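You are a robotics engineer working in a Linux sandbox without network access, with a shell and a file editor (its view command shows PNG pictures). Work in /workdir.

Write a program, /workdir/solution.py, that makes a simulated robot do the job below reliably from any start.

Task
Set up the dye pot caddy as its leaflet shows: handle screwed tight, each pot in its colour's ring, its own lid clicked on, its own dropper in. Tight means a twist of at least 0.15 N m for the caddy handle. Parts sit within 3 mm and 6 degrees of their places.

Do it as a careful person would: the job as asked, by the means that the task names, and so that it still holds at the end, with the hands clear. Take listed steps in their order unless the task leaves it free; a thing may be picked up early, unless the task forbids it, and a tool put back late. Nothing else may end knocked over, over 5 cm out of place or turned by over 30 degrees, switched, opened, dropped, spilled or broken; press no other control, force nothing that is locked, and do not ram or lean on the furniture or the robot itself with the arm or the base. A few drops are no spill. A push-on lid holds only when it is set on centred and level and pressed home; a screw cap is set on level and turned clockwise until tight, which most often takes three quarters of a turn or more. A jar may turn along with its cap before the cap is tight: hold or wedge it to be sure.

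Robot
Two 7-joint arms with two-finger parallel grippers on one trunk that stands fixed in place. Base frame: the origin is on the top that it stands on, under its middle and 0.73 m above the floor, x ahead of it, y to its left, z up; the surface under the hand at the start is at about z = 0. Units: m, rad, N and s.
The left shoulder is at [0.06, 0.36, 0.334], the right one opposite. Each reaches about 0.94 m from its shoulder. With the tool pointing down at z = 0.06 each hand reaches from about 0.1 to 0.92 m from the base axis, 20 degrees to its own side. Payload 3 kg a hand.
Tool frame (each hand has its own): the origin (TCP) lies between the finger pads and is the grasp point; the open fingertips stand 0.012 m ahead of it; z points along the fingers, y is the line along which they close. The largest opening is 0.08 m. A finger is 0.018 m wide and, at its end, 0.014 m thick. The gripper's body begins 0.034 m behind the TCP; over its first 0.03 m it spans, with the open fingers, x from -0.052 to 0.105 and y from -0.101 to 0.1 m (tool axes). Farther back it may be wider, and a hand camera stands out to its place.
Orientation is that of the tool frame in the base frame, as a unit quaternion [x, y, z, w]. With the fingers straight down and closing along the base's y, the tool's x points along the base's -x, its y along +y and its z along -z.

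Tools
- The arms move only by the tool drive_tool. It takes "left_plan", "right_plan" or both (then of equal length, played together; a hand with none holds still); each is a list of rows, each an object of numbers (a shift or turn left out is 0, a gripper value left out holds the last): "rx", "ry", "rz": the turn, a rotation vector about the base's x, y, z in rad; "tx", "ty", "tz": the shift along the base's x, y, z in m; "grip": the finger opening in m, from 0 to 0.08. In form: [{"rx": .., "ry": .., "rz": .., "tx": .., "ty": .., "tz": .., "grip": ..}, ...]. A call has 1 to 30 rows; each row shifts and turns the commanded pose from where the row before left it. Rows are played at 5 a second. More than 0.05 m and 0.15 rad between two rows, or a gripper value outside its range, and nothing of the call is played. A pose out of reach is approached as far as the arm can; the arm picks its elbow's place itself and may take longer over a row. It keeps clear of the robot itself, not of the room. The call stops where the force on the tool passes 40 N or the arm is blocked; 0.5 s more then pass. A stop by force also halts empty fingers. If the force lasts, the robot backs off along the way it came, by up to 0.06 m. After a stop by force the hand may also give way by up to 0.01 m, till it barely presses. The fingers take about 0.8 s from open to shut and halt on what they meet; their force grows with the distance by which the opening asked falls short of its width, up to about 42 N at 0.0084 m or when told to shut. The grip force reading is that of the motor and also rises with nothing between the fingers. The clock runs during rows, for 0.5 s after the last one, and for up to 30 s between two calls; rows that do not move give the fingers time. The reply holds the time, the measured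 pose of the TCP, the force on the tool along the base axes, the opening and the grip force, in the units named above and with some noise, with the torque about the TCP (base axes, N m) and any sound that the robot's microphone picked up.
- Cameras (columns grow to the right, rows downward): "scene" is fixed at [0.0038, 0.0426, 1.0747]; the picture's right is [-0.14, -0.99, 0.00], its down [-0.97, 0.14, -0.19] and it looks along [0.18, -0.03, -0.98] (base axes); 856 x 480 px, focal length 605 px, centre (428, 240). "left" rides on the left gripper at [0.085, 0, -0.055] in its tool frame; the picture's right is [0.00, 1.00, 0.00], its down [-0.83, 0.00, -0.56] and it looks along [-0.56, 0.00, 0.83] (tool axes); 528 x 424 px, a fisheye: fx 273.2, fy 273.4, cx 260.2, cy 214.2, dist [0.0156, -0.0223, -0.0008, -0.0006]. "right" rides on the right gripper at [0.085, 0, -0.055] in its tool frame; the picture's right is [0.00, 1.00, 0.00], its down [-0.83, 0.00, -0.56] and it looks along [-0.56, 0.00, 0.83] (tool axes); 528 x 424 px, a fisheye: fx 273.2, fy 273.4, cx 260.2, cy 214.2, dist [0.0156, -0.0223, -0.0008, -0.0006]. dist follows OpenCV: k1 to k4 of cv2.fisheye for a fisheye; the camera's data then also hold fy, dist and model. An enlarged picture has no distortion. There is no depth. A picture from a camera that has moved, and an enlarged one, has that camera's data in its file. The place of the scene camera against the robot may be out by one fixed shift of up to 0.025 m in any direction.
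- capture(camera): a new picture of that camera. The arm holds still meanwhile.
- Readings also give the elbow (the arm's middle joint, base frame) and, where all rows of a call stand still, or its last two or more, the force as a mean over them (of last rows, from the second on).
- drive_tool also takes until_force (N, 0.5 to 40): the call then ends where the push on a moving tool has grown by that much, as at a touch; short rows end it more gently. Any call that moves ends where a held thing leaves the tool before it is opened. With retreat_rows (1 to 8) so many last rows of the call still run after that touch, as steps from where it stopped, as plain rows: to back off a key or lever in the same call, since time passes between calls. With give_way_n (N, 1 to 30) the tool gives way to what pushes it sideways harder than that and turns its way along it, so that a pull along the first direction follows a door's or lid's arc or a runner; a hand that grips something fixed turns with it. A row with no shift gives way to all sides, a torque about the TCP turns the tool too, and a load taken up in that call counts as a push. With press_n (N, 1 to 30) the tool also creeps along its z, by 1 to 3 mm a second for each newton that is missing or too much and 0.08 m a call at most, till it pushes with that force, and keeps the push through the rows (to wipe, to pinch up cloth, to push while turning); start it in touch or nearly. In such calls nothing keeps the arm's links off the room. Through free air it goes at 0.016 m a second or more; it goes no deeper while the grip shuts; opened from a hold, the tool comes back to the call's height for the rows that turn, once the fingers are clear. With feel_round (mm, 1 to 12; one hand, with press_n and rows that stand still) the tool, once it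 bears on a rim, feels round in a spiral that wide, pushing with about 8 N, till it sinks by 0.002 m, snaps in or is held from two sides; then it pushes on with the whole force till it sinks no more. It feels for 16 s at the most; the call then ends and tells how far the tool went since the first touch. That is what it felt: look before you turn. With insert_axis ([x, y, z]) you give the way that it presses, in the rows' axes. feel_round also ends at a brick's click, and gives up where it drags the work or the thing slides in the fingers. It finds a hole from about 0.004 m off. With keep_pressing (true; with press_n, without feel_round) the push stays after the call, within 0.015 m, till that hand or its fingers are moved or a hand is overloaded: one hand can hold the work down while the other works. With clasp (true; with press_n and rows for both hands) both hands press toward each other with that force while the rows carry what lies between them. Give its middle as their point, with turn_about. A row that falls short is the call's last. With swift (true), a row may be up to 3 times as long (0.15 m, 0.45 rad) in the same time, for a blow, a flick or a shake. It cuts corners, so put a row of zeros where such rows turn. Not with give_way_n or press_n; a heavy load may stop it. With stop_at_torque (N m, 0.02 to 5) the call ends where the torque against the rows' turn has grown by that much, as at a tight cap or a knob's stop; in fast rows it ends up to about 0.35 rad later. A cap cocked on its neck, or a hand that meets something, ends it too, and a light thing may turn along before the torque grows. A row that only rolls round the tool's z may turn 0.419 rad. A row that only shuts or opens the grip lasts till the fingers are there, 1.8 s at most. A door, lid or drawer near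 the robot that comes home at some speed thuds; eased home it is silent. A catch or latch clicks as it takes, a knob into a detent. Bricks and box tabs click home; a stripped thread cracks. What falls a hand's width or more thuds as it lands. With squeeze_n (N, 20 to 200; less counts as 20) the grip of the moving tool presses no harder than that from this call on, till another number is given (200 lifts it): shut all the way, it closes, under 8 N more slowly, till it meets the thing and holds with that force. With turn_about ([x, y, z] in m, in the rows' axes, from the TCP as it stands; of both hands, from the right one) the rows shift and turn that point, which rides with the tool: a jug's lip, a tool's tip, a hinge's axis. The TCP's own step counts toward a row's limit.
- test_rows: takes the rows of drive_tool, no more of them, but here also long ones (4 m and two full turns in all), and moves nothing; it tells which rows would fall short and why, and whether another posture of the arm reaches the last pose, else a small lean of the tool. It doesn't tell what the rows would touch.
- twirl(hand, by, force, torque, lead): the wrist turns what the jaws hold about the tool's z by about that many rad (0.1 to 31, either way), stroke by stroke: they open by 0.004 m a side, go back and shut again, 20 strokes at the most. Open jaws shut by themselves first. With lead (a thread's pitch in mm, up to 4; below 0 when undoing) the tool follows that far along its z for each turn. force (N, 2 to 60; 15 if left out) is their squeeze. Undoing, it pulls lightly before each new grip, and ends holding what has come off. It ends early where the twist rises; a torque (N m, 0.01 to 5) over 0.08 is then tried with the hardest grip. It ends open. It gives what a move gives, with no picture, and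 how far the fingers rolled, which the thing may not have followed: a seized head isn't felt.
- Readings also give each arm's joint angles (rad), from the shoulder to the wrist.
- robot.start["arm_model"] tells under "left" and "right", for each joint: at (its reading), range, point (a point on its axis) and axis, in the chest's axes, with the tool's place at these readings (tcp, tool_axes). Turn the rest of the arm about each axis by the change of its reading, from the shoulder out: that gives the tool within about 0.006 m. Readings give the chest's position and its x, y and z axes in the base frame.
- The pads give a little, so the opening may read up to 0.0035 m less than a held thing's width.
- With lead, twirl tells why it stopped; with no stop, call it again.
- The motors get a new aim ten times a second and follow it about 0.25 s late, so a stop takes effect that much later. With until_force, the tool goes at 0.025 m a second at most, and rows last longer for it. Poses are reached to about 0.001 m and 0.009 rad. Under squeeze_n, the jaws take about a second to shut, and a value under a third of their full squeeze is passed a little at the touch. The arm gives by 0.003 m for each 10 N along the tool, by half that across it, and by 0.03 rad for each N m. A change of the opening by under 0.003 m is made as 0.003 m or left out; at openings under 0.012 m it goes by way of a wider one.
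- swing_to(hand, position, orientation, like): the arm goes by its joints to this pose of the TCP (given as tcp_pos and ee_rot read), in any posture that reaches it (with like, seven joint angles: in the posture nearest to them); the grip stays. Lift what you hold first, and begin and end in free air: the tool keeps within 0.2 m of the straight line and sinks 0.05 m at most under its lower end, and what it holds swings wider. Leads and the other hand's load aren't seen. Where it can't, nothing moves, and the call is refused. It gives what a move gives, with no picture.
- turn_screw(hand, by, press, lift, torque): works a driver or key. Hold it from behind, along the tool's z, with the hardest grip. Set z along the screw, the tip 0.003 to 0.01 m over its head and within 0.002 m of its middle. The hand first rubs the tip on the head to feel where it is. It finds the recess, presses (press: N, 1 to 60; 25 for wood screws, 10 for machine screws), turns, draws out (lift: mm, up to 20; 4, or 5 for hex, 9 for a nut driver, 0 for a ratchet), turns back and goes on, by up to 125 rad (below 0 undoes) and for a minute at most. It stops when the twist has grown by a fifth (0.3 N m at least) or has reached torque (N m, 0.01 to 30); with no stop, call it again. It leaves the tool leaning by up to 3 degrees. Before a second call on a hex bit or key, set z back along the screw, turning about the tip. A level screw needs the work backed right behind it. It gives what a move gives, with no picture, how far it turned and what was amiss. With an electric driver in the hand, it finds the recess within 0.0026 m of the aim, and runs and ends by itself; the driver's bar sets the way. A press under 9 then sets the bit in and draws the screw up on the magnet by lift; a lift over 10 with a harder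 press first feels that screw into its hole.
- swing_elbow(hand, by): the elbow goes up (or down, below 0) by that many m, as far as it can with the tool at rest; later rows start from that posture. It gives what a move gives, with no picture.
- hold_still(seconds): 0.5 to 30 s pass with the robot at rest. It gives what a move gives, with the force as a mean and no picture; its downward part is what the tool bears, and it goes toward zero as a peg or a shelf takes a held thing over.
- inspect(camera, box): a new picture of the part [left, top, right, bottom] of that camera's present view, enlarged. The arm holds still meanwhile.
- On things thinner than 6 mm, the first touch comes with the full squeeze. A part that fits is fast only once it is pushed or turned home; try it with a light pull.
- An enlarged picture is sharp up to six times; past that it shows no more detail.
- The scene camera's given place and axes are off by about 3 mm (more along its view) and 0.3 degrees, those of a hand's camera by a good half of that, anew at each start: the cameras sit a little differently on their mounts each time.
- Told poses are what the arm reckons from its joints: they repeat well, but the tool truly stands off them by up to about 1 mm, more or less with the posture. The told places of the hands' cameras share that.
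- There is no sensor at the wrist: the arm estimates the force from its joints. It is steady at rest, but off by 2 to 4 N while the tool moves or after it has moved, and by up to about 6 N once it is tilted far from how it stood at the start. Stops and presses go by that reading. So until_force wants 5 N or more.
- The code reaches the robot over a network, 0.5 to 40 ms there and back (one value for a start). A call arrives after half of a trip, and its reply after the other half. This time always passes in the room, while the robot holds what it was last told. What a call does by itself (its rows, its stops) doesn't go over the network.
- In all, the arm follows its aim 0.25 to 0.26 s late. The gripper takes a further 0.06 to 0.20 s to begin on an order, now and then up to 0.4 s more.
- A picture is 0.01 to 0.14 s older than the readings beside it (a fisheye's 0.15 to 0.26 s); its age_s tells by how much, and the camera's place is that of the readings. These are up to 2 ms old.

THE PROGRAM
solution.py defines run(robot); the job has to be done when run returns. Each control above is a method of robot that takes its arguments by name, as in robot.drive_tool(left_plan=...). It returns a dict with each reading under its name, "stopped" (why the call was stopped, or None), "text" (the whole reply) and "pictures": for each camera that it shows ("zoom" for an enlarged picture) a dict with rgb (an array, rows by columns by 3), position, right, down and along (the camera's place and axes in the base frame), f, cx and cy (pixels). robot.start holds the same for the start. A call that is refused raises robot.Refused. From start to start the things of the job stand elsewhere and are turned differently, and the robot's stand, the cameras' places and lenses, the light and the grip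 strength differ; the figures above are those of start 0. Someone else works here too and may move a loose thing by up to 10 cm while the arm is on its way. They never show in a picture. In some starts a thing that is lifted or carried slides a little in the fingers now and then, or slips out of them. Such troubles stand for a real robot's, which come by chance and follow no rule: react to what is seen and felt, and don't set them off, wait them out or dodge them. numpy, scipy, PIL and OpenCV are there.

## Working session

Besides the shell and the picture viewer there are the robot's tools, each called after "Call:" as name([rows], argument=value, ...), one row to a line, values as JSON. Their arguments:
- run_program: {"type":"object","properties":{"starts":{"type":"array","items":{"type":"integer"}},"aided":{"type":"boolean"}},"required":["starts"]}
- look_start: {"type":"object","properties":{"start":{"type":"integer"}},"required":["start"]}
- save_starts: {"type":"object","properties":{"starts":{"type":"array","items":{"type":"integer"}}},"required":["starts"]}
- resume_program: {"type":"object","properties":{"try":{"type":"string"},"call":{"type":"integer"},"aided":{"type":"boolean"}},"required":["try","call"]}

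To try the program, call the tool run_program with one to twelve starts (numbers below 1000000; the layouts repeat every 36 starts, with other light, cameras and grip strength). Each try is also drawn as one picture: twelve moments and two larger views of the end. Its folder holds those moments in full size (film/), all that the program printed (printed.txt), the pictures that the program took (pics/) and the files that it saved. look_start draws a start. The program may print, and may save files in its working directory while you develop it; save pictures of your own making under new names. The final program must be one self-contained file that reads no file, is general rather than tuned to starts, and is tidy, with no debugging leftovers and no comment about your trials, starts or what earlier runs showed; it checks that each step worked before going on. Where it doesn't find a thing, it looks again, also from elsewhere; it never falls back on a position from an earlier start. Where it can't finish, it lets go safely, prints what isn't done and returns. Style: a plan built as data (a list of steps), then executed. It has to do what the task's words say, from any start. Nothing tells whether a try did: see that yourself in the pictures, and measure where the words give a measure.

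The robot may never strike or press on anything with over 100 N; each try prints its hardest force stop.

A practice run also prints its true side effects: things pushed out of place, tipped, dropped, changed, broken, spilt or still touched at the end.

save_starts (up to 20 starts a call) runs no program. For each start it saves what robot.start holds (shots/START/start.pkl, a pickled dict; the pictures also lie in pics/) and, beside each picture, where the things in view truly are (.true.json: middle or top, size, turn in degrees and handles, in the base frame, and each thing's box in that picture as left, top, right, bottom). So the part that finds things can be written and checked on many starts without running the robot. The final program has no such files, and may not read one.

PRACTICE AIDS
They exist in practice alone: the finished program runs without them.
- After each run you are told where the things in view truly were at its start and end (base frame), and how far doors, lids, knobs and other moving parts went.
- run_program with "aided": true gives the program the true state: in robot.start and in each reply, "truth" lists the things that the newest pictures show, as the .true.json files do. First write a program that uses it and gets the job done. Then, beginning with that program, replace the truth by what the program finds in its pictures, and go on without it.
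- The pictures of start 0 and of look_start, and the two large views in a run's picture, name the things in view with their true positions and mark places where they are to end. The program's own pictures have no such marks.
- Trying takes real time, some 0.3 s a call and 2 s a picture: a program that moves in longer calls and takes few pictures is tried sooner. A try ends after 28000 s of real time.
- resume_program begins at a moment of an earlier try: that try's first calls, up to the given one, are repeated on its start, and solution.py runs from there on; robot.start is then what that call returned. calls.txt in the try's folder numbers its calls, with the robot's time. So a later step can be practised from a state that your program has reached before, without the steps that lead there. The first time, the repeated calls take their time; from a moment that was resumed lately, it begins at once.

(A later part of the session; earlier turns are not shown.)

```bash
cd /workdir; cat dev/parts/30_vision.py
```

```text
# ------------------------------------------------------------------------------------------ vision

ROUND = np.stack([np.cos(np.arange(49) * np.pi / 24), np.sin(np.arange(49) * np.pi / 24)], -1)
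# A finger pad as its hand's camera sees it, in mm: outward from its face, and across the line of sight.
PAD_OUTLINE = ((12.8, .8), (8.6, 12.4), (-1.7, 12.3), (-2.8, 10.4), (-2.5, 8.8), (-4.4, 7.7), (-5.3, 4.9),
               (-5.3, 2.), (-4.6, -.3), (-2.9, -1.7), (-3.8, -3.8), (-2.6, -8.4), (5.1, -8.7), (12., -.3))


def white_of(rgb):
    """The colour cast of a camera, from a picture that shows mostly table and gripper."""
    pixels = rgb.reshape(-1, 3).astype(float)
    pixels = pixels[pixels.min(1) > 40]
    for _ in range(2):
        tints = pixels / pixels.mean(1, keepdims=True)
        white = np.median(tints, 0)
        pixels = pixels[length(tints - white) < .1]
    return white


def colour_maps(rgb, white):
    """For each colour, how surely each pixel shows it, from 0 to 1."""
    smooth = cv2.GaussianBlur((rgb / white).astype(np.float32), (0, 0), .7)
    hue, sat, value = cv2.split(cv2.cvtColor(smooth, cv2.COLOR_RGB2HSV))
    sat = sat * value / (value + 3) * ramp(value, 12, 24)

    def near(middle, full, none):
        return ramp(np.abs((hue - middle + 180) % 360 - 180), none, full)

    golden = ramp((hue - 37.5) / 5 + (sat - .55) / .25, -.5, .5)
    return {'red': near(0, 9, 21) * ramp(sat, .22, .48),
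            'yellow': near(44, 12, 26) * ramp(sat, .28, .55) * golden,
            'green': near(131, 30, 60) * ramp(sat, .14, .38),
            'blue': near(222, 14, 30) * ramp(sat, .22, .46),
            'other': near(290, 40, 50) * ramp(sat, .3, .45),
            'pale': ramp(sat, .38, .22) * ramp(value, 30, 60),
            'wood': near(32, 12, 20) * ramp(sat, .14, .30) * (1 - golden * ramp(sat, .28, .55))}


class Picture:
    """A picture of a hand camera, with the pose and the finger gap of that hand."""

    def __init__(self, data, white, tool, gap, eye_error=np.zeros(3)):
        self.eye = np.array(data['position']) + tool[:3, :3] @ eye_error
        self.axes = np.array([data['right'], data['down'], data['along']])
        self.focal = np.array([data['f'], data.get('fy') or data['f']])
        self.centre = np.array([data['cx'], data['cy']]) - .5
        self.dist = data.get('dist')
        self.size = np.array(data['rgb'].shape[1::-1])
        self.maps = colour_maps(data['rgb'], white)
        self.smooth = cv2.GaussianBlur(data['rgb'].astype(np.float32), (0, 0), .7)
        self.tool, self.from_base, self.gap = tool, np.linalg.inv(tool), gap
        self.hidden = None

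    def _bent(self, angle):
        return np.polyval([*self.dist[::-1], 1], angle ** 2)

    def project(self, points):
        seen = (points - self.eye) @ self.axes.T
        if self.dist is None:
            return seen[..., :2] / np.maximum(seen[..., 2:], 1e-3) * self.focal + self.centre
        side = length(seen[..., :2])[..., None] + 1e-12
        angle = np.minimum(np.arctan2(side, seen[..., 2:]), 1.5)
        return seen[..., :2] / side * angle * self._bent(angle) * self.focal + self.centre

    def on_level(self, pixels, height):
        """Where the rays through these pixels meet a level plane."""
        flat = (pixels - self.centre) / self.focal
        if self.dist is not None:
            angle = side = length(flat)[..., None] + 1e-12
            for _ in range(4):
                angle = side / self._bent(angle)
            flat = flat / side * np.tan(np.minimum(angle, 1.5))
        rays = flat @ self.axes[:2] + self.axes[2]
        return self.eye + rays * (height - self.eye[2]) / np.minimum(rays[..., 2:], -1e-3)

    def shows(self, points):
        """Which points lie in the picture, and not behind the hand's own body or fingers or what is hidden."""
        pixels = self.project(points)
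        inside = ((pixels > 3) & (pixels < self.size - 4)).all(-1)
        if self.hidden is not None:
            columns, rows = np.moveaxis(np.clip(pixels, 0, self.size - 1).astype(int), -1, 0)
            inside &= self.hidden[rows, columns] == 0
        eye = placed(self.from_base, self.eye)
        rays = placed(self.from_base, points) - eye
        inside &= rays @ (self.from_base[:3, :3] @ self.axes[2]) > np.cos(1.03) * length(rays)
        inside &= rays[..., 2] > -.38 * rays[..., 0]
        for x in (.011, 0., -.011):
            share = (x - eye[0]) / np.minimum(rays[..., 0], -1e-6)
            _, y, z = np.moveaxis(eye + share[..., None] * rays, -1, 0)
            out = np.abs(y) - self.gap / 2
            inside &= ~((share < 1.03) & (z < .014) & (out > -.002) & (out < .018 - np.minimum(z, 0)))
        return inside

    def sample(self, image, pixels):
        grid = np.clip(pixels, -9, 9999).astype(np.float32)
        return cv2.remap(image, grid[..., 0], grid[..., 1], cv2.INTER_LINEAR, borderMode=cv2.BORDER_REPLICATE)

    def paint(self, mask, points, value=1):
        """Fill the convex outline of these points."""
        pixels = np.clip(self.project(points.reshape(-1, 3)), -4000, 4000)
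        cv2.fillConvexPoly(mask, cv2.convexHull(np.int32(pixels * 16)), value, shift=4)

    def silhouette(self, model, pose):
        mask = np.zeros(self.size[::-1], np.uint8)
        for _, profile, offset in model:
            circles = placed(pose @ offset, surface(profile)[2])
            for pair in zip(circles, circles[1:]):
                self.paint(mask, np.array(pair))
        return mask

    def hide(self, model, pose):
        """Take note of a thing in the way, so that nothing is looked for behind it."""
        mask = cv2.dilate(self.silhouette(model, pose), np.ones((11, 11)))
        self.hidden = mask if self.hidden is None else mask | self.hidden

    def blobs(self, colour):
        outlines, _ = cv2.findContours(np.uint8(self.maps[colour] > .5), cv2.RETR_EXTERNAL, cv2.CHAIN_APPROX_NONE)
        return [outline[:, 0].astype(float) for outline in outlines if len(outline) > 20]


def eye_error_of(pictures):
    """How far a camera sits off its told place (tool axes), by where it sees its open finger pads."""
    corners = np.array(PAD_OUTLINE) / 1000
    sides = np.roll(corners, -1, 0) - corners
    flat = np.concatenate([corners + share * sides for share in (.2, .4, .6, .8)])
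    out = np.tile(sides[:, ::-1] * [1, -1] / length(sides)[:, None], (4, 1))
    weights = np.tile(length(sides), 8)

    def misfit(error, step):
        total = 0.
        for picture in pictures:
            rims = np.array([flat - step * out, flat + step * out])
            points = [.003, picture.gap / 2, -.002] + rims @ [[0, 1, 0], [.55, 0, .835]]
            points = np.concatenate([points, points * [1, -1, 1]], 1) - error
            inside, outside = picture.sample(picture.smooth, picture.project(placed(picture.tool, points))).mean(-1)
            total += weights @ np.minimum((outside - inside) / (outside + inside + 20), .3)
        return -total

    error = np.zeros(3)
    for step in (.0015, .0005):
        simplex = error + np.r_[np.zeros((1, 3)), np.eye(3) * step]
        error = minimize(misfit, error, (step,), 'Nelder-Mead',
                         options={'initial_simplex': simplex, 'xatol': 2e-5, 'fatol': 1}).x
    return error if length(error) < .006 else np.zeros(3)


@lru_cache(maxsize=None)
def surface(profile):
    """Points and normals of a round piece, as grids along and around it, and its circles."""
    def spun(rows):
        rows = np.array(rows)[:, None]
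        return np.concatenate([rows[..., :1] * ROUND, rows[..., 1:] + 0 * ROUND[:, :1]], -1)

    points, normals = [profile[0]], [(0., -1.)]
    for a, b in zip(np.array(profile), np.array(profile[1:])):
        count = 2 + int(length(b - a) / .003)
        points += list(np.linspace(a, b, count))
        normals += [np.array([b[1] - a[1], a[0] - b[0]]) / length(b - a)] * count
    return spun(points + [profile[-1]]), spun(normals + [(0., 1.)]), spun(profile)


def outline(picture, model, pose):
    """For each piece: its colour, the points of its outline that the picture shows, their normals."""
    mask = None
    for colour, profile, offset in model:
        frame = pose @ offset
        grid = np.concatenate([placed(frame, surface(profile)[0]), surface(profile)[1] @ frame[:3, :3].T], -1)
        facing = ((picture.eye - grid[..., :3]) * grid[..., 3:]).sum(-1)
        found = []
        for one, other in ((np.s_[:-1], np.s_[1:]), (np.s_[:, :-1], np.s_[:, 1:])):
            turns = facing[one] * facing[other] < 0
            share = (facing[one][turns] / (facing[one][turns] - facing[other][turns]))[:, None]
            found.append(grid[one][turns] * (1 - share) + grid[other][turns] * share)
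        found = np.concatenate(found)
        found = found[picture.shows(found[:, :3])]
        if len(found):
            mask = picture.silhouette(model, pose) if mask is None else mask
            points, normals = found[:, :3], found[:, 3:] / length(found[:, 3:])[:, None]
            pixel = length(points - picture.eye)[:, None] / picture.focal[0]
            free = picture.sample(mask, picture.project(points + 2.5 * pixel * normals)[None])[0] == 0
            if free.any():
                yield colour, points[free], normals[free]


def edges(picture, model, pose, reach):
    """Look for the colour's edge across the outline. Gives points, normals, offsets, clearness."""
    found = [np.zeros((0, 8))]
    for colour, points, normals in outline(picture, model, pose):
        span = np.maximum(reach, 3 * length(points - picture.eye) / picture.focal[0])
        steps = span[:, None] * np.linspace(-1, 1, 40)
        pixels = picture.project(points[:, None] + steps[..., None] * normals[:, None])
        values = picture.sample(picture.maps[colour], pixels)
        if picture.dist is None and reach < .0025:      # seen edge-on, a glossy wall mirrors what is round it
            rgb = picture.sample(picture.smooth, pixels)
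            contrast = length(rgb - rgb[:, -6:].mean(1, keepdims=True))
            contrast = contrast / np.maximum(contrast[:, :12].mean(1, keepdims=True), 24)
            values = np.maximum(values * (colour != 'pale'), ramp(contrast, .25, .75))
        sums = np.cumsum(values - .5, 1)
        last = np.clip(sums.argmax(1), 2, 36)
        peak = sums[np.arange(len(last)), last]
        clear = peak / (last + 1) - (sums[:, -1] - peak) / (39 - last)
        found.append(np.c_[points, normals, span * (2 * last - 38) / 39, np.clip(clear, 0, 1)])
    found = np.concatenate(found)
    return found[:, :3], found[:, 3:6], found[:, 6], found[:, 7]


def agreement(picture, model, pose, slack):
    """How much of a model's outline the picture bears out, from 0 to 1."""
    points, _, offsets, clear = edges(picture, model, pose, 2.5 * slack)
    slack = np.maximum(slack, 1.2 * length(points - picture.eye) / picture.focal[0])
    return (clear / (1 + (offsets / slack / 1.5) ** 4)).sum() / max(len(clear), 10)


def share_in_view(picture, model, pose):
    return np.mean([picture.shows(placed(pose @ offset, surface(profile)[2])).mean() for _, profile, offset in model])


def fit(pictures, model, pose, spread, reaches, pivot=None):
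    """Move a model till its outline lies on the edges in the pictures.

    spread: how far it may be off in shift and turn (six numbers, or a 6 x 6 matrix of such ways).
    reaches: how far from the outline the edges are looked for, round by round.
    """
    ways = np.diag(spread) if np.ndim(spread) == 1 else spread
    pivot = pose[:3, 3] if pivot is None else pivot
    first, moved = pose, np.zeros(6)
    for reach in reaches:
        found = [edges(picture, model, pose, reach) for picture in pictures]
        points, normals, offsets, clear = (np.concatenate(column) for column in zip(*found))
        slopes = np.c_[normals, np.cross(points - pivot, normals)] @ ways
        wanted, weights = offsets + slopes @ moved, ramp(clear, .3, .8)
        for scale in (reach, reach / 2, reach / 4):
            weighted = slopes.T * weights / (1 + ((wanted - slopes @ moved) / scale) ** 2) ** 2 / (reach / 2) ** 2
            moved = np.linalg.solve(weighted @ slopes + np.eye(6), weighted @ wanted)
        shift, turn = (ways @ moved)[:3], turn_by((ways @ moved)[3:])
        pose = pose_of(pivot + shift + turn @ (first[:3, 3] - pivot), turn @ first[:3, :3])
    return pose


def patches(picture, piece, rest):
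    """Patches of a piece's colour and size: where its middle would be, and their long direction."""
    colour, profile, offset = piece
    radius, low, high = max(r for r, _ in profile), profile[0][1], profile[-1][1]
    middle = placed(rest @ offset, UP * (low + high) / 2)
    for blob in picture.blobs(colour):
        points = picture.on_level(blob, middle[2])[:, :2]
        centre, sides, angle = cv2.minAreaRect(np.float32(points))
        if 1.1 * radius < min(sides) and max(sides) < 4 * radius + 2 * (high - low):
            yield np.array(centre), angle * DEG + (np.pi / 2 if sides[1] > sides[0] else 0), middle[:2]


def guesses(picture, model, rest):
    """Poses in which a model could explain patches of the picture; rest is its pose at the origin."""
    def pose(centre, middle, yaw):
        return pose_of([*centre, 0], about_z(yaw)) @ shifted(rest, [*-middle, 0])

    found = [list(patches(picture, piece, rest)) for piece in model]
    if len(model) == 1:
        for centre, along, middle in found[0]:
            for yaw in (along, along + np.pi) if abs(rest[2, 2]) < .5 else (0.,):
                yield pose(centre, middle, yaw)
    for ones, others in itertools.combinations(found, 2):
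        for (a, _, own_a), (b, _, own_b) in itertools.product(ones, others):
            if abs(length(b - a) / length(own_b - own_a) - 1) < .12:
                yield pose((a + b) / 2, (own_a + own_b) / 2, heading(b - a) - heading(own_b - own_a))


def search(pictures, model, rest, allowed):
    """All poses of a model that the pictures bear out, each with the weight of the evidence."""
    spread = np.array([.01, .01, .001, 0, 0, .15 if len(model) > 1 or abs(rest[2, 2]) < .5 else 0])
    found = []
    for picture in pictures:
        for guess in filter(allowed, guesses(picture, model, rest)):
            if any(np.abs(guess - pose)[:3, 3].max() < .008 and np.abs(guess - pose).max() < .2 for _, pose in found):
                continue
            pose = fit([picture], model, guess, spread, (.012, .006))
            if agreement(picture, model, pose, .0015) < .4:
                continue
            pose, weight = fit(pictures, model, pose, spread, (.008, .005)), 0.
            for view in pictures:
                share = share_in_view(view, model, pose)
                if share > .3:
                    own = fit([view], model, pose, spread / 10, (.005,))
                    weight += max(agreement(view, model, own, .0015) - .45, -.12) * share ** 2
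            found.append((weight, pose))
    return found
```

```bash
cd /workdir; cat dev/parts/40_world.py
```

```text
# -------------------------------------------------------------------------- what stands on the table

def solid(centre, top, half=(0., 0.), radius=0., yaw=0., taper=0.):
    """A rounded box that stands on the table; with taper it narrows upward like a tent."""
    return [centre[0], centre[1], np.cos(yaw), np.sin(yaw), *half, radius, top, taper]


def distance_to(solids, points):
    """The distance from each point to the nearest solid, below 0 inside one."""
    x, y, cos, sin, half_u, half_v, radius, top, taper = np.array(solids, np.float32).T
    points = np.asarray(points, np.float32)
    dx, dy, z = points[..., :1] - x, points[..., 1:2] - y, points[..., 2:]
    u = (np.abs(dx * cos + dy * sin) - half_u + taper * z) / np.hypot(1, taper)
    v = np.abs(dy * cos - dx * sin) - half_v
    side = np.hypot(np.maximum(u, 0), np.maximum(v, 0)) + np.minimum(np.maximum(u, v), 0) - radius
    over = z - top
    return (np.hypot(np.maximum(side, 0), np.maximum(over, 0)) + np.minimum(np.maximum(side, over), 0)).min(-1)


def corners_of(one, margin):
    x, y, cos, sin, half_u, half_v, radius, top, taper = one
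    rim = ROUND[1::3]
    flats = [(np.sign(rim) * [half_u - taper * z, half_v] + rim * (radius + margin), z) for z in (0, top + margin)]
    return np.concatenate([np.c_[flat @ [[cos, sin], [-sin, cos]] + [x, y], np.full(len(rim), z)] for flat, z in flats])


def solid_of(part, pose):
    ends = placed(pose, [[0, 0, 0], [0, 0, part.spec.height]])
    radius = part.spec.radius if part.kind != 'handle' or lies(pose) else .019
    top = ends[:, 2].max() + radius * np.sin(lean_of(pose))
    return solid(ends.mean(0), top, (length((ends[1] - ends[0])[:2]) / 2, 0), radius, heading(ends[1] - ends[0]))


def tent(front, half):
    depth = LEAFLET_TOP * np.tan(LEAFLET_LEAN)
    return solid(placed(front, [depth, 0, 0]), LEAFLET_TOP, (depth, half), .003, heading(front[:, 0]),
                 np.tan(LEAFLET_LEAN))


def accounted_for(picture, known):
    """The pixels that the known solids may cover."""
    mask = np.zeros(picture.size[::-1], np.uint8)
    for corners in (corners_of(one, .008) for one in known):
        if picture.shows(np.r_[corners, [corners.mean(0)]]).any():
            picture.paint(mask, corners)
    return mask


def strange_pixels(picture, accounted, colours):
    """The pixels of these colours that are not accounted for."""
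    strange = np.uint8(np.max([picture.maps[colour] for colour in colours], 0) > .5) & ~accounted
    return cv2.morphologyEx(strange, cv2.MORPH_OPEN, np.ones((3, 3)))


def taken_up(pictures, known, palettes, points):
    """For each set of colours: which points lie on strange pixels in most pictures, and on bare ones in no near one."""
    votes, views = np.zeros((len(palettes), *points.shape[:-1])), 0
    for picture in pictures:
        accounted, pixels = accounted_for(picture, known), picture.project(points).reshape(len(points), -1, 2)
        shown = picture.shows(points)
        plain = shown & (length(points - picture.eye) < .6) & (picture.sample(accounted, pixels).reshape(shown.shape) == 0)
        views += shown
        for vote, colours in zip(votes, palettes):
            strange = cv2.dilate(strange_pixels(picture, accounted, colours), np.ones((5, 5)))
            vote += np.where(picture.sample(strange, pixels).reshape(shown.shape), shown, plain * -len(pictures))
    return votes > .7 * views


class World:
    """Where the parts, the caddy, the leaflet and all other things are."""

    def __init__(self):
        self.handle = Part('handle', 'wood')
        self.parts = [self.handle] + [Part(kind, colour) for kind in ('pot', 'lid', 'dropper') for colour in COLOURS]
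        self.caddy = self.leaflet = self.block = None
        self.others = [solid((.4, 0), .15, (.4, 1.2)), solid((.65, 0), .28, (.22, 1.2))]    # till they are seen

    def part(self, kind, colour):
        return next(part for part in self.parts if (part.kind, part.colour) == (kind, colour))

    def caddy_model(self, colours=COLOURS):
        return [(colour, stack(part.kind for part in self.parts if part.home and part.colour == colour),
                 pose_of([*RINGS[colour], 0])) for colour in colours]

    def place_of(self, part):
        """The pose of a part when it is home."""
        return self.caddy @ pose_of([*RINGS.get(part.colour, (0, 0)), part.spec.seat])

    def known(self, but=()):
        solids = [solid_of(part, self.place_of(part) if part.home else part.pose) for part in self.parts
                  if part not in but and (part.home or part.pose is not None)]
        if self.caddy is not None:
            solids.append(solid(self.caddy[:, 3], BOARD_TOP, (BOARD_HALF, BOARD_HALF), yaw=heading(self.caddy[:, 0])))
        if self.leaflet is not None:
            solids.append(tent(self.leaflet, LEAFLET_HALF))
        return solids

    def solids(self, but=()):
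        wall = None if self.leaflet is None else solid((self.leaflet[0, 3] + LEAFLET_TO_WALL + .5, 0), 2., (.5, 2.))
        return self.known(but) + self.others + ROBOT_STAND + [one for one in (self.block, wall) if one]

    def under(self, part):
        """The parts that are home in the same ring."""
        return [one for one in self.parts if one.home and one.colour == part.colour and one is not part]

    def sighting(self, pictures, part):
        """How much better the pictures bear out a ring with this part on it than without it."""
        before, scores = part.home, []
        for part.home in (True, False):
            model = self.caddy_model([part.colour])
            poses = [fit([one], model, self.caddy, [.001, .001, .0003, 0, 0, 0], (.003, .0015)) for one in pictures]
            scores.append([agreement(one, model, pose, .0009) for one, pose in zip(pictures, poses)])
        part.home = before
        return np.mean(np.subtract(*scores))

    def read(self, pictures):
        """Find everything anew in pictures of the whole table. Gives the parts that were not found."""
        def best(found, earlier):
            weight, pose = max(found, key=lambda one: one[0], default=(0, None))
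            return pose if weight > .15 else earlier

        def open_to_parts(pose):
            point = pose[:3, 3] * [1, 1, 0]
            return -.2 < point[0] < .8 and abs(point[1]) < .8 and distance_to(closed, point) > 0

        self.leaflet = best(search(pictures, LEAFLET, np.eye(4), lambda pose: pose[0, 0] > .7), self.leaflet)
        closed = ROBOT_STAND[:1] + ([] if self.leaflet is None else [tent(self.leaflet, LEAFLET_HALF)])
        self.caddy = best(search(pictures, self.caddy_model(), np.eye(4), open_to_parts), self.caddy)
        loose = [part for part in self.parts if not part.home]
        if self.caddy is None or self.leaflet is None:
            return loose
        for part in loose:
            part.pose = None
        closed = self.known()
        found = [(weight * likely, pose, part) for part in loose for rest, likely in part.rests()
                 for weight, pose in search(pictures, part.model, rest, open_to_parts)]
        for weight, pose, part in sorted(found, key=lambda one: -one[0]):
            if weight > .15 and part.pose is None and distance_to(self.known(), part.middle(pose)) > .004:
                part.pose = pose
        for part in loose:      # a pot or a dropper may have slipped straight into its place
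            if part.pose is None and len(self.under(part)) == {'pot': 0, 'dropper': 2}.get(part.kind):
                part.home = self.sighting(pictures, part) > .02
        waiting = [part.pose[:2, 3] for part in loose if part.spec.tube and part.pose is not None and not part.lying]
        if len(waiting) == len(COLOURS):
            centre, sides, angle = cv2.minAreaRect(np.float32(waiting))
            self.block = solid(centre, BLOCK_TOP, np.array(sides) / 2 + BLOCK_RIM, yaw=angle * DEG)
        self.others = self.leaflets_beside(pictures)
        self.others += self.clutter(pictures)
        return [part for part in loose if part.pose is None and not part.home]

    def leaflets_beside(self, pictures):
        """Tents for the leaflets of other jobs, which stand in one row with ours."""
        tents = []
        for side in (1, -1):
            across, height = np.meshgrid(side * np.arange(LEAFLET_HALF + .06, .9, .01), np.arange(.03, .22, .01))
            points = self.leaflet[:3, 3] + np.stack([height * np.tan(LEAFLET_LEAN), across, height], -1)
            drawn = np.flatnonzero(taken_up(pictures, self.known(), [COLOURS], points)[0].sum(0) > 1)
            edge = across[0, drawn[0] if len(drawn) else -1]
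            tents.append(tent(pose_of(self.leaflet[:3, 3] + [0, edge + side * .35, 0]), .4))
        return tents

    def clutter(self, pictures):
        """Boxes round all other coloured things."""
        step, known, boxes = .006, self.known() + self.others, []
        grid = np.stack(np.meshgrid(np.arange(0, .7, step), np.arange(-.8, .8, step), np.arange(.015, .14, .012),
                                    indexing='ij'), -1)
        for taken in taken_up(pictures, known, [(colour,) for colour in COLOURS + ('other',)], grid):
            tops = (taken * grid[..., 2]).max(-1)
            for level in (.01, .045, .08):
                count, labels = cv2.connectedComponents(np.uint8(tops > level))
                for cells in (labels == label for label in range(1, count)):
                    if taken[cells].sum() > 5:
                        centre, sides, angle = cv2.minAreaRect(np.float32(grid[..., 0, :2][cells]))
                        top = tops[cells].max() + .012 if level > .07 else min(tops[cells].max() + .012, level + .04)
                        boxes.append(solid(centre, top, np.array(sides) / 2, step / 2, angle * DEG))
        return boxes
```

```bash
cd /workdir; cat dev/parts/50_body.py dev/parts/60_motion.py
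```

```text
# -------------------------------------------------------------------------------- the robot's body

# The right arm; the left one is its mirror image at the same joint readings.
SHOULDER, UPPER_ARM, FOREARM, TO_TCP = np.array([[.06, -.36, .334], [.0825, 0, .316], [-.0825, 0, .384],
                                                 [-.088, 0, .207]])
CHAIN = ((SHOULDER, 2), (0, 1), (0, 2), (UPPER_ARM, 1), (FOREARM, 2), (0, 1), (TO_TCP, 2))    # offset, axis
LOWEST = np.array([-2.80, -1.66, -2.80, .75, -2.20, -.40, -3.58])
HIGHEST = np.array([2.80, 1.66, 2.80, 2.99, 2.20, 2.20, 2.01])
EASY = np.array([.3, .1, 0., 2.2, 0., .8, -.8])
HIGH = np.array([0., -.3, 0., 2., 0., 1.44, 0.])
PARKED = np.array([0., -.35, -1.1, 1.8, -.3, 1.45, 0.])
FINGERS_DOWN = np.diag([-1., 1., -1.])
CAMERA = np.array([.085, 0, -.055])


def beads(a, b, count, radius):
    return np.c_[np.linspace(a, b, count), np.full(count, radius)]


# Balls (x, y, z, radius) that cover the links, each in the frame of its joint.
ARM_BALLS = {
    1: beads((0, -.07, 0), (0, .07, 0), 3, .07),
    2: beads((0, 0, .08), (.03, 0, .26), 4, .075),
    3: np.r_[beads((0, -.06, 0), (0, .06, 0), 2, .075), beads((-.0825, 0, .08), (-.0825, 0, .3), 4, .072)],
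    4: beads((0, -.055, 0), (0, .055, 0), 3, .068),
    5: beads((-.088, 0, -.035), (-.088, 0, .085), 5, .053),
}
HAND_BALLS = np.r_[
    beads((0, -.082, -.054), (0, .082, -.054), 11, .021), beads((0, -.072, -.080), (0, .072, -.080), 7, .033),
    beads((.011, -.094, -.043), (.011, .094, -.043), 2, .01), beads((-.011, -.094, -.043), (-.011, .094, -.043), 2, .01),
    beads((0, -.07, -.125), (0, .07, -.125), 3, .035), beads((-.038, 0, -.066), (-.038, 0, -.078), 2, .018),
    beads((.05, 0, -.085), (.07, 0, -.08), 2, .012), [(.09, 0, -.074, .024)]]
FINGER_BALLS = np.array([(0, .007, .003, .0105), (0, .011, -.012, .012), (0, .018, -.026, .013)])
# The foot and the bracket of the mast, and the arms' bases with the room that the robot keeps round them.
ROBOT_STAND = [solid((0, 0), .07, radius=.055), solid((-.031, 0), .115, (.099, .028), .01)] + [
    one for y in (.36, -.36) for one in (solid((.021, y), .144, (.049, .007), .084), solid((.06, y), .35, radius=.072))]
MAST_BALLS = beads((-.01, 0, .1), (-.17, 0, .85), 20, .045)


def mirrored(hand, poses):
    signs = np.array([1, 1 if hand == 'right' else -1, 1, 1])
    return poses * signs * signs[:, None]


def link_poses(hand, joints):
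    """The frames of the seven joints, the last of them the tool's, for a batch of postures."""
    pose, poses = np.eye(4), []
    for angles, (offset, axis) in zip(np.atleast_2d(joints).T, CHAIN):
        step = np.tile(pose_of(offset), (len(angles), 1, 1))
        step[:, :3, :3] = (about_y if axis == 1 else about_z)(angles)
        pose = pose @ step
        poses.append(pose)
    return mirrored(hand, np.array(poses))


def within_limits(joints):
    return ((joints > LOWEST) & (joints < HIGHEST)).all(-1)


def strain(joints):
    """How awkward postures are: far from the easy one, or near the end of a joint's range."""
    room = np.minimum(joints - LOWEST, HIGHEST - joints)
    return ((joints - EASY) ** 2 @ [.1, .15, .2, .1, .2, .1, .02]) + (ramp(room, .3, 0) ** 2).sum(-1) * .6


def postures(hand, tool):
    """All postures that put the tool at a pose, one for each step of the last joint."""
    tool = mirrored(hand, tool)
    q7 = np.arange(LOWEST[6], HIGHEST[6], .03)
    flange = tool[:3, :3] @ about_z(-q7)
    to_wrist = tool[:3, 3] - flange @ TO_TCP - SHOULDER
    upper, fore, found = length(UPPER_ARM), length(FOREARM), []
    with np.errstate(invalid='ignore'):
        q4 = (np.arctan2(UPPER_ARM[0], UPPER_ARM[2]) - np.arctan2(FOREARM[0], FOREARM[2])
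              + np.arccos((length(to_wrist) ** 2 - upper ** 2 - fore ** 2) / (2 * upper * fore)))
        in_forearm, in_flange = about_y(-q4) @ UPPER_ARM + FOREARM, np.einsum('nji,nj->ni', flange, to_wrist)
        swing = np.arccos(in_forearm[:, 2] / np.hypot(in_flange[:, 0], in_flange[:, 2]))
        for wrist, side in itertools.product((1, -1), repeat=2):
            q6 = (np.arctan2(-in_flange[:, 0], in_flange[:, 2]) + wrist * swing + 2) % (2 * np.pi) - 2
            turned = np.einsum('nij,nj->ni', about_y(q6), in_flange)
            q5 = np.arctan2(turned[:, 1], -turned[:, 0])
            arm = flange @ about_y(-q6) @ about_z(-q5) @ about_y(-q4)
            found.append(np.c_[np.arctan2(side * arm[:, 1, 2], side * arm[:, 0, 2]), side * np.arccos(arm[:, 2, 2]),
                               np.arctan2(side * arm[:, 2, 1], -side * arm[:, 2, 0]), q4, q5, q6, q7])
        found = np.concatenate(found)
        return found[within_limits(found)]


def follow(hand, joints, tools):
    """The postures reached by moving the tool to nearby poses with the least joint motion, and which are good."""
    tools = mirrored(hand, tools)
    for _ in range(5):
        frames = link_poses('right', joints)
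        turn = Rotation.from_matrix(tools[..., :3, :3] @ frames[6, :, :3, :3].swapaxes(1, 2)).as_rotvec()
        miss = np.c_[tools[..., :3, 3] - frames[6, :, :3, 3], .3 * turn]
        axes = np.array([frame[:, :3, axis] for frame, (_, axis) in zip(frames, CHAIN)])
        slopes = np.concatenate([np.cross(axes, frames[6, :, :3, 3] - frames[..., :3, 3]), .3 * axes], -1).swapaxes(0, 1)
        joints = joints + (slopes @ np.linalg.solve(slopes.swapaxes(1, 2) @ slopes + 1e-4 * np.eye(6), miss[..., None]))[..., 0]
    return joints, (length(miss) < .001) & within_limits(joints)


def moved_balls(frames, balls):
    centres = balls[:, :3] @ frames[:, :3, :3].swapaxes(1, 2) + frames[:, None, :3, 3]
    return np.concatenate([centres, np.broadcast_to(balls[:, 3:], centres[..., :1].shape)], -1)


def finger_balls(gap):
    one = FINGER_BALLS + [0, gap / 2, 0, 0]
    return np.r_[one, one * [1, -1, 1, 1]]


def load_balls(part, in_hand):
    spec = part.spec
    heights = np.linspace(.01, spec.height - .01, 1 + int(spec.height / .014))
    radii = [max(spec.radius_at(height + np.array([-.01, 0, .01]))) for height in heights]
    return np.c_[placed(in_hand, np.outer(heights, UP)), radii]


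def apart(ones, others):
    """The least distance between two sets of balls."""
    between = ones[..., :, None, :].astype(np.float32) - (others * [1, 1, 1, -1])[..., None, :, :].astype(np.float32)
    return (length(between[..., :3]) - between[..., 3]).min((-1, -2))


class Room:
    """The free room round one arm, while the other one stands still."""

    def __init__(self, hand, solids, other_joints, gap, load=np.zeros((0, 4))):
        self.hand, self.solids = hand, solids
        self.tips = np.r_[finger_balls(gap), load]
        other = link_poses(HANDS[1 - HANDS.index(hand)], other_joints)
        self.fixed = np.concatenate([MAST_BALLS] + [moved_balls(other[k], balls)[0] for k, balls in ARM_BALLS.items()]
                                    + [moved_balls(other[6], np.array([(0, 0, -.06, .13)]))[0]])

    def of_hand(self, tools):
        balls = moved_balls(tools, np.r_[self.tips, HAND_BALLS])
        over_table = (balls[..., 2] - balls[..., 3])[:, 2 * len(FINGER_BALLS):].min(1)
        return np.minimum((distance_to(self.solids, balls[..., :3]) - balls[..., 3]).min(1), over_table)

    def of_arm(self, joints):
        frames = link_poses(self.hand, joints)
        links = [moved_balls(frames[k], balls) for k, balls in ARM_BALLS.items()]
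        near, far = np.concatenate(links[:2], 1), np.concatenate(links[2:], 1)
        end = np.concatenate(links[3:] + [moved_balls(frames[6], np.r_[HAND_BALLS[::2], HAND_BALLS[-1:], self.tips])], 1)
        return np.min([self.of_hand(frames[6]), apart(end, near), apart(np.concatenate([near, far, end], 1), self.fixed),
                       (np.minimum(distance_to(self.solids, far[..., :3]), far[..., 2]) - far[..., 3]).min(1)], 0)


# ---------------------------------------------------------------------------------- planning moves

@dataclass
class Grasp:
    """A way to hold a part as it rests."""
    tools: np.ndarray       # tool poses that hold it alike, at different angles round its axis
    opening: float
    width: float
    penalty: float


@dataclass
class Stance:
    """A way to bring the tool to a part or a place: it swings to a look-out and goes straight on from there."""
    hand: str
    path: np.ndarray        # tool poses from the look-out to the contact
    joints: np.ndarray      # posture at the look-out
    cost: float
    grasp: Grasp = None


def tool_pose(point, yaw, tilt):
    """Fingers down, then tilted (above 0 the camera rises) and turned."""
    return pose_of(point, about_z(yaw) @ FINGERS_DOWN @ about_y(tilt))


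def kept_above(tool, level, opening):
    """The tool drawn back till its open fingertips clear a level."""
    lowest = tool[2, 3] - np.abs(tool[2, :3]) @ [.009, opening / 2 + .01, .012]
    back = UP if abs(tool[2, 1]) < .01 else tool[:3, 2] / tool[2, 2]
    return shifted(tool, back * max(level + .0015 - lowest, 0))


def grasps(part):
    """The ways to hold a part, the best first: from above if it stands, across its axis if it lies."""
    spec, pose, found = part.spec, part.pose, []
    if not part.lying:
        point, ledge = placed(pose, UP * spec.grip), pose[2, 3] + spec.ledge
        for tilt in TILTS:
            tools = [kept_above(tool_pose(point, yaw, tilt), ledge, spec.opening) for yaw in YAWS]
            found.append(Grasp(np.array(tools), spec.opening, spec.width, 2.5 * abs(tilt)))
        return found
    for height, side, tilt in itertools.product((spec.grip, *spec.lying_grips), (1, -1), LYING_TILTS):
        width, axis = spec.width + 2 * (spec.radius_at(height) - spec.radius_at(spec.grip)), pose[:3, 2] * [1, 1, 0]
        level = tool_pose(placed(pose, UP * height), heading(side * axis), tilt)
        tools = [kept_above(pose_of(level[:3, 3], turn_by(axis * roll) @ level[:3, :3]), 0, width + .014)
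                 for roll in ROLLS]
        tools = [tool for tool in tools if length(tool[:3, 3] - level[:3, 3]) < .008]
        if tools and apart(HAND_BALLS, load_balls(part, np.linalg.inv(level) @ pose)) > .002:
            found.append(Grasp(np.array(tools), width + .014, width, 1.5 * (LYING_TILTS[0] - side * tilt)))
    return sorted(found, key=lambda grasp: grasp.penalty)


def path_to(contact, way, aside=0.):
    """Poses from a look-out to the contact; aside takes the look-out away from its camera's side."""
    away = np.cross(contact[:3, 1], UP) * aside
    return np.array([shifted(contact, way * share + away * out)
                     for share, out in ((1, 1), (1, 0), (.55, 0), (.25, 0), (0, 0))])


def placing_paths(part, in_hand, place):
    """Paths that set a held part on a place, with a look-out from which the part hides nothing of it."""
    contact = place @ np.linalg.inv(in_hand)
    eye, rise = placed(contact, CAMERA) - place[:3, 3], max(LOOK_OUT - contact[2, 3], .06)
    out, (radius, low) = length(eye[:2]), part.spec.profile[0]
    drop = eye[2] + rise - (part.spec.entry - part.spec.seat)
    aside = np.clip(out + RING_RADIUS - drop * (out - radius - .006) / max(eye[2] - low, .01), 0, .07)
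    spins = [pose_of(place[:3, 3], about_z(yaw)) @ pose_of(-place[:3, 3]) for yaw in YAWS]
    return [np.array([path_to(spin @ contact, UP * rise, out) for spin in spins[:1 if lies(place) else None]])
            for out in (aside, 0.)]


def stances(room, room_to_arrive, paths):
    """The feasible ways to follow one of these paths, the best first."""
    if not len(paths):
        return []
    hand = room.hand
    paths = paths[room.of_hand(paths[:, -1]) > TIGHT]
    options = []
    for number, path in enumerate(paths):
        found = postures(hand, path[-1])
        found = found[np.argsort(strain(found))]
        for _ in range(3):
            if len(found):
                options.append((number, found[0]))
                found = found[length(found - found[0]) > .7]
    if not options:
        return []
    paths, joints = paths[[number for number, _ in options]], np.array([posture for _, posture in options])
    good, clear, worst = np.ones(len(joints), bool), 1., 0.
    for tools in paths.swapaxes(0, 1)[::-1]:
        joints, reached = follow(hand, joints, tools)
        good, clear, worst = good & reached, np.minimum(clear, room.of_arm(joints)), np.maximum(worst, strain(joints))
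    good &= (clear > TIGHT) & (room_to_arrive.of_arm(joints) > .012)
    costs = worst + 2 * ramp(clear, .025, TIGHT) ** 2
    return [Stance(hand, paths[k], joints[k], costs[k]) for k in np.argsort(costs) if good[k]]


def swing_is_clear(room, a, b, margin_at):
    """Whether the arm can go evenly by its joints from a to b, within the bounds that a swing has."""
    coarse = np.linspace(a, b, 9)
    tools = link_poses(room.hand, coarse)[6]
    points, line = tools[:, :3, 3], tools[-1, :3, 3] - tools[0, :3, 3]
    along = np.clip((points - points[0]) @ line / (line @ line + 1e-9), 0, 1)
    if (length(points - points[0] - along[:, None] * line).max() > .16
            or points[:, 2].min() < points[[0, -1], 2].min() - .035
            or tools[:, 2, 2].max() > tools[[0, -1], 2, 2].max() + .3):
        return False
    way = length(np.diff(points, axis=0)).sum() + .12 * np.abs(b - a)[4:].sum()
    fine = np.linspace(a, b, 2 + int(way / .015))
    return all((room.of_arm(joints) > margin_at(joints)).all() for joints in (coarse, fine))


def waypoints(room, ends, margin, count):
    """Clear postures to go by: over both ends, round them, and at random between and above them."""
    found, raised, random = [], ends, np.random.default_rng(count)
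    for _ in range(3):
        raised, reached = follow(room.hand, raised, link_poses(room.hand, raised)[6] + pose_of(UP * .06) - np.eye(4))
        found += list(raised[reached])
    between = ends[0] + np.clip(random.uniform(-.3, 1.3, (3 * count, 1)), 0, 1) * (ends[1] - ends[0])
    high = np.c_[between[:, 0] + between[:, 2], np.tile(HIGH[1:6], (3 * count, 1)), between[:, 6]]
    more = between + random.random((3 * count, 1)) ** 2 * (high - between) + random.normal(0, .2, (3 * count, 7))
    more = more[within_limits(more)]
    return np.array(found + list(more[room.of_arm(more) > margin + .01][:count])).reshape(-1, 7)


def route(room, start, goal, refused=()):
    """Postures to swing through from start to goal, clear of everything and without the refused swings."""
    def margin_at(joints):
        """Close to an end that is tight, less room has to do."""
        away = length(link_poses(room.hand, joints)[6][:, None, :3, 3] - end_points)
        return np.minimum(margin, (slack + 8 * margin * (away + .05 * length(joints[:, None] - ends))).min(1))

    def passable(a, b):
        return (all(length(np.r_[a, b] - swing) > .3 for swing in refused) and swing_is_clear(room, a, b, margin_at))

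    ends = np.array([start, goal])
    end_points, slack = link_poses(room.hand, ends)[6][:, :3, 3], room.of_arm(ends) - .003
    for margin, count in ((.025, 40), (.015, 100), (.007, 120)):
        nodes = np.r_[ends, waypoints(room, ends, margin, count)]
        costs = length((nodes[:, None] - nodes) * [1, 1, 1, 1, .5, .5, .3]) + .4
        np.fill_diagonal(costs, 0)
        queue, ways = [(0., 0., 0, 0)], {}
        while queue:
            _, cost, node, before = heapq.heappop(queue)
            if node not in ways and (node == 0 or passable(nodes[before], nodes[node])):
                ways[node] = ways[before] + [node] if node else []
                if node == 1:
                    return nodes[ways[1]]
                for after in set(range(len(nodes))) - set(ways):
                    total = cost + costs[node, after]
                    heapq.heappush(queue, (total + costs[after, 1], total, after, node))
    raise Blocked('there is no clear way for the arm')


# ------------------------------------------------------------------------------ the robot's controls

class Arms:
    """The robot's calls, and the readings that they last gave."""

    def __init__(self, robot):
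        self.robot, self.now, self.heard, self.cameras = robot, robot.start, [], {}

    def call(self, name, **arguments):
        try:
            reply = getattr(self.robot, name)(**arguments)
        except self.robot.Refused as refusal:
            raise Blocked(f'{name} was refused: {refusal}') from None
        if 'left_tcp_pos' in reply:
            self.now = reply
        if reply.get('heard'):
            self.heard.append(str(reply['heard']))
        return reply

    def tool(self, hand):
        return pose_of(self.now[hand + '_tcp_pos'], Rotation.from_quat(self.now[hand + '_ee_rot']).as_matrix())

    def joints(self, hand):
        return np.array(self.now[hand + '_joint angles'])

    def gap(self, hand):
        return self.now[hand + '_finger_gap']

    def push(self, hand):
        """How hard the tool presses down."""
        return self.now[hand + '_force'][2]

    def rows_to(self, hand, goal, step=.03):
        tool = self.tool(hand)
        move = np.r_[goal[:3, 3] - tool[:3, 3], turn_between(tool, goal)]
        count = int(min(27, 1 + max(length(move[:3]) / step, length(move[3:]) / .08)))
        return [dict(zip(('tx', 'ty', 'tz', 'rx', 'ry', 'rz'), map(float, move / count)))] * count

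    def drive(self, hand, rows, **options):
        """Play rows; tells why they were stopped, if they were."""
        return self.call('drive_tool', **{hand + '_plan': rows}, **options)['stopped']

    def miss(self, hand, goal):
        """How far the tool is from a pose, a turn counted at the end of a held part."""
        tool = self.tool(hand)
        return max(length(goal[:3, 3] - tool[:3, 3]), .06 * length(turn_between(tool, goal)))

    def glide(self, hand, goal, within=.003):
        """Move the tool straight to a pose through free air."""
        for _ in range(3):
            if self.miss(hand, goal) < within:
                return
            stopped = self.drive(hand, self.rows_to(hand, goal) + [{}] * 3)
            if stopped:
                raise Trouble(stopped)
        if self.miss(hand, goal) > .003:
            raise Blocked('the arm falls short')

    def feel(self, hand, goal, force):
        """Move the tool slowly toward a pose till it meets something."""
        return self.drive(hand, self.rows_to(hand, goal, .004) + [{}] * 2, until_force=force)

    def press(self, hand, force, **options):
        return self.drive(hand, [{}] * 6, press_n=force, insert_axis=[0, 0, -1], **options)

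    def ease(self, hand):
        """Take the load off a tool that presses down."""
        if self.push(hand) > 5:
            self.drive(hand, [{'tz': .0003 * (self.push(hand) - 2)}, {}, {}])

    def grip(self, hand, gap, **options):
        if abs(self.gap(hand) - gap) > .003:
            self.drive(hand, [{'grip': gap}, {}], **options)

    def roll(self, hand, angle, step, **options):
        """Turn the tool about the vertical."""
        count = int(min(28, 1 + abs(angle) / step))
        return self.drive(hand, [{'rz': float(angle / count)}] * count + [{}], **options)

    def check_path(self, hand, path):
        shifts = np.diff(np.r_[[self.tool(hand)[:3, 3]], path[:, :3, 3]], axis=0)
        rows = [dict(zip(('tx', 'ty', 'tz'), map(float, shift))) for shift in shifts]
        if self.call('test_rows', **{hand + '_plan': rows}).get(hand + ' hand would fall short'):
            raise Blocked('the arm would fall short')

    def swing(self, hand, joints):
        goal = link_poses(hand, joints)[6, 0]
        stopped = self.call('swing_to', hand=hand, position=goal[:3, 3].tolist(), like=joints.tolist(),
                            orientation=Rotation.from_matrix(goal[:3, :3]).as_quat().tolist())['stopped']
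        if stopped:
            raise Trouble(stopped)

    def picture(self, hand, of=None):
        """A new picture: the whole view, or enlarged round some points. The first one calibrates the camera."""
        if of is None:
            self.call('hold_still', seconds=.5)
            data = self.call('capture', camera=hand)['pictures'][hand]
        else:
            data = self.call('inspect', camera=hand, box=self.box_round(hand, of))['pictures']['zoom']
        tool, gap = self.tool(hand), self.gap(hand)
        if hand not in self.cameras:
            white = white_of(data['rgb'])
            first = Picture(data, white, tool, gap)
            self.cameras[hand] = first, white, eye_error_of([first])
        _, white, eye_error = self.cameras[hand]
        return Picture(data, white, tool, gap, eye_error)

    def box_round(self, hand, points):
        first = self.cameras[hand][0]
        pixels = first.project(placed(first.tool @ np.linalg.inv(self.tool(hand)), points))
        half = np.clip(np.ptp(pixels, axis=0).max() / 2 + 15, 60, 190)
        middle = np.clip((pixels.min(0) + pixels.max(0)) / 2, half, first.size - half)
        return [int(edge) for edge in (*middle - half, *middle + half)]
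```

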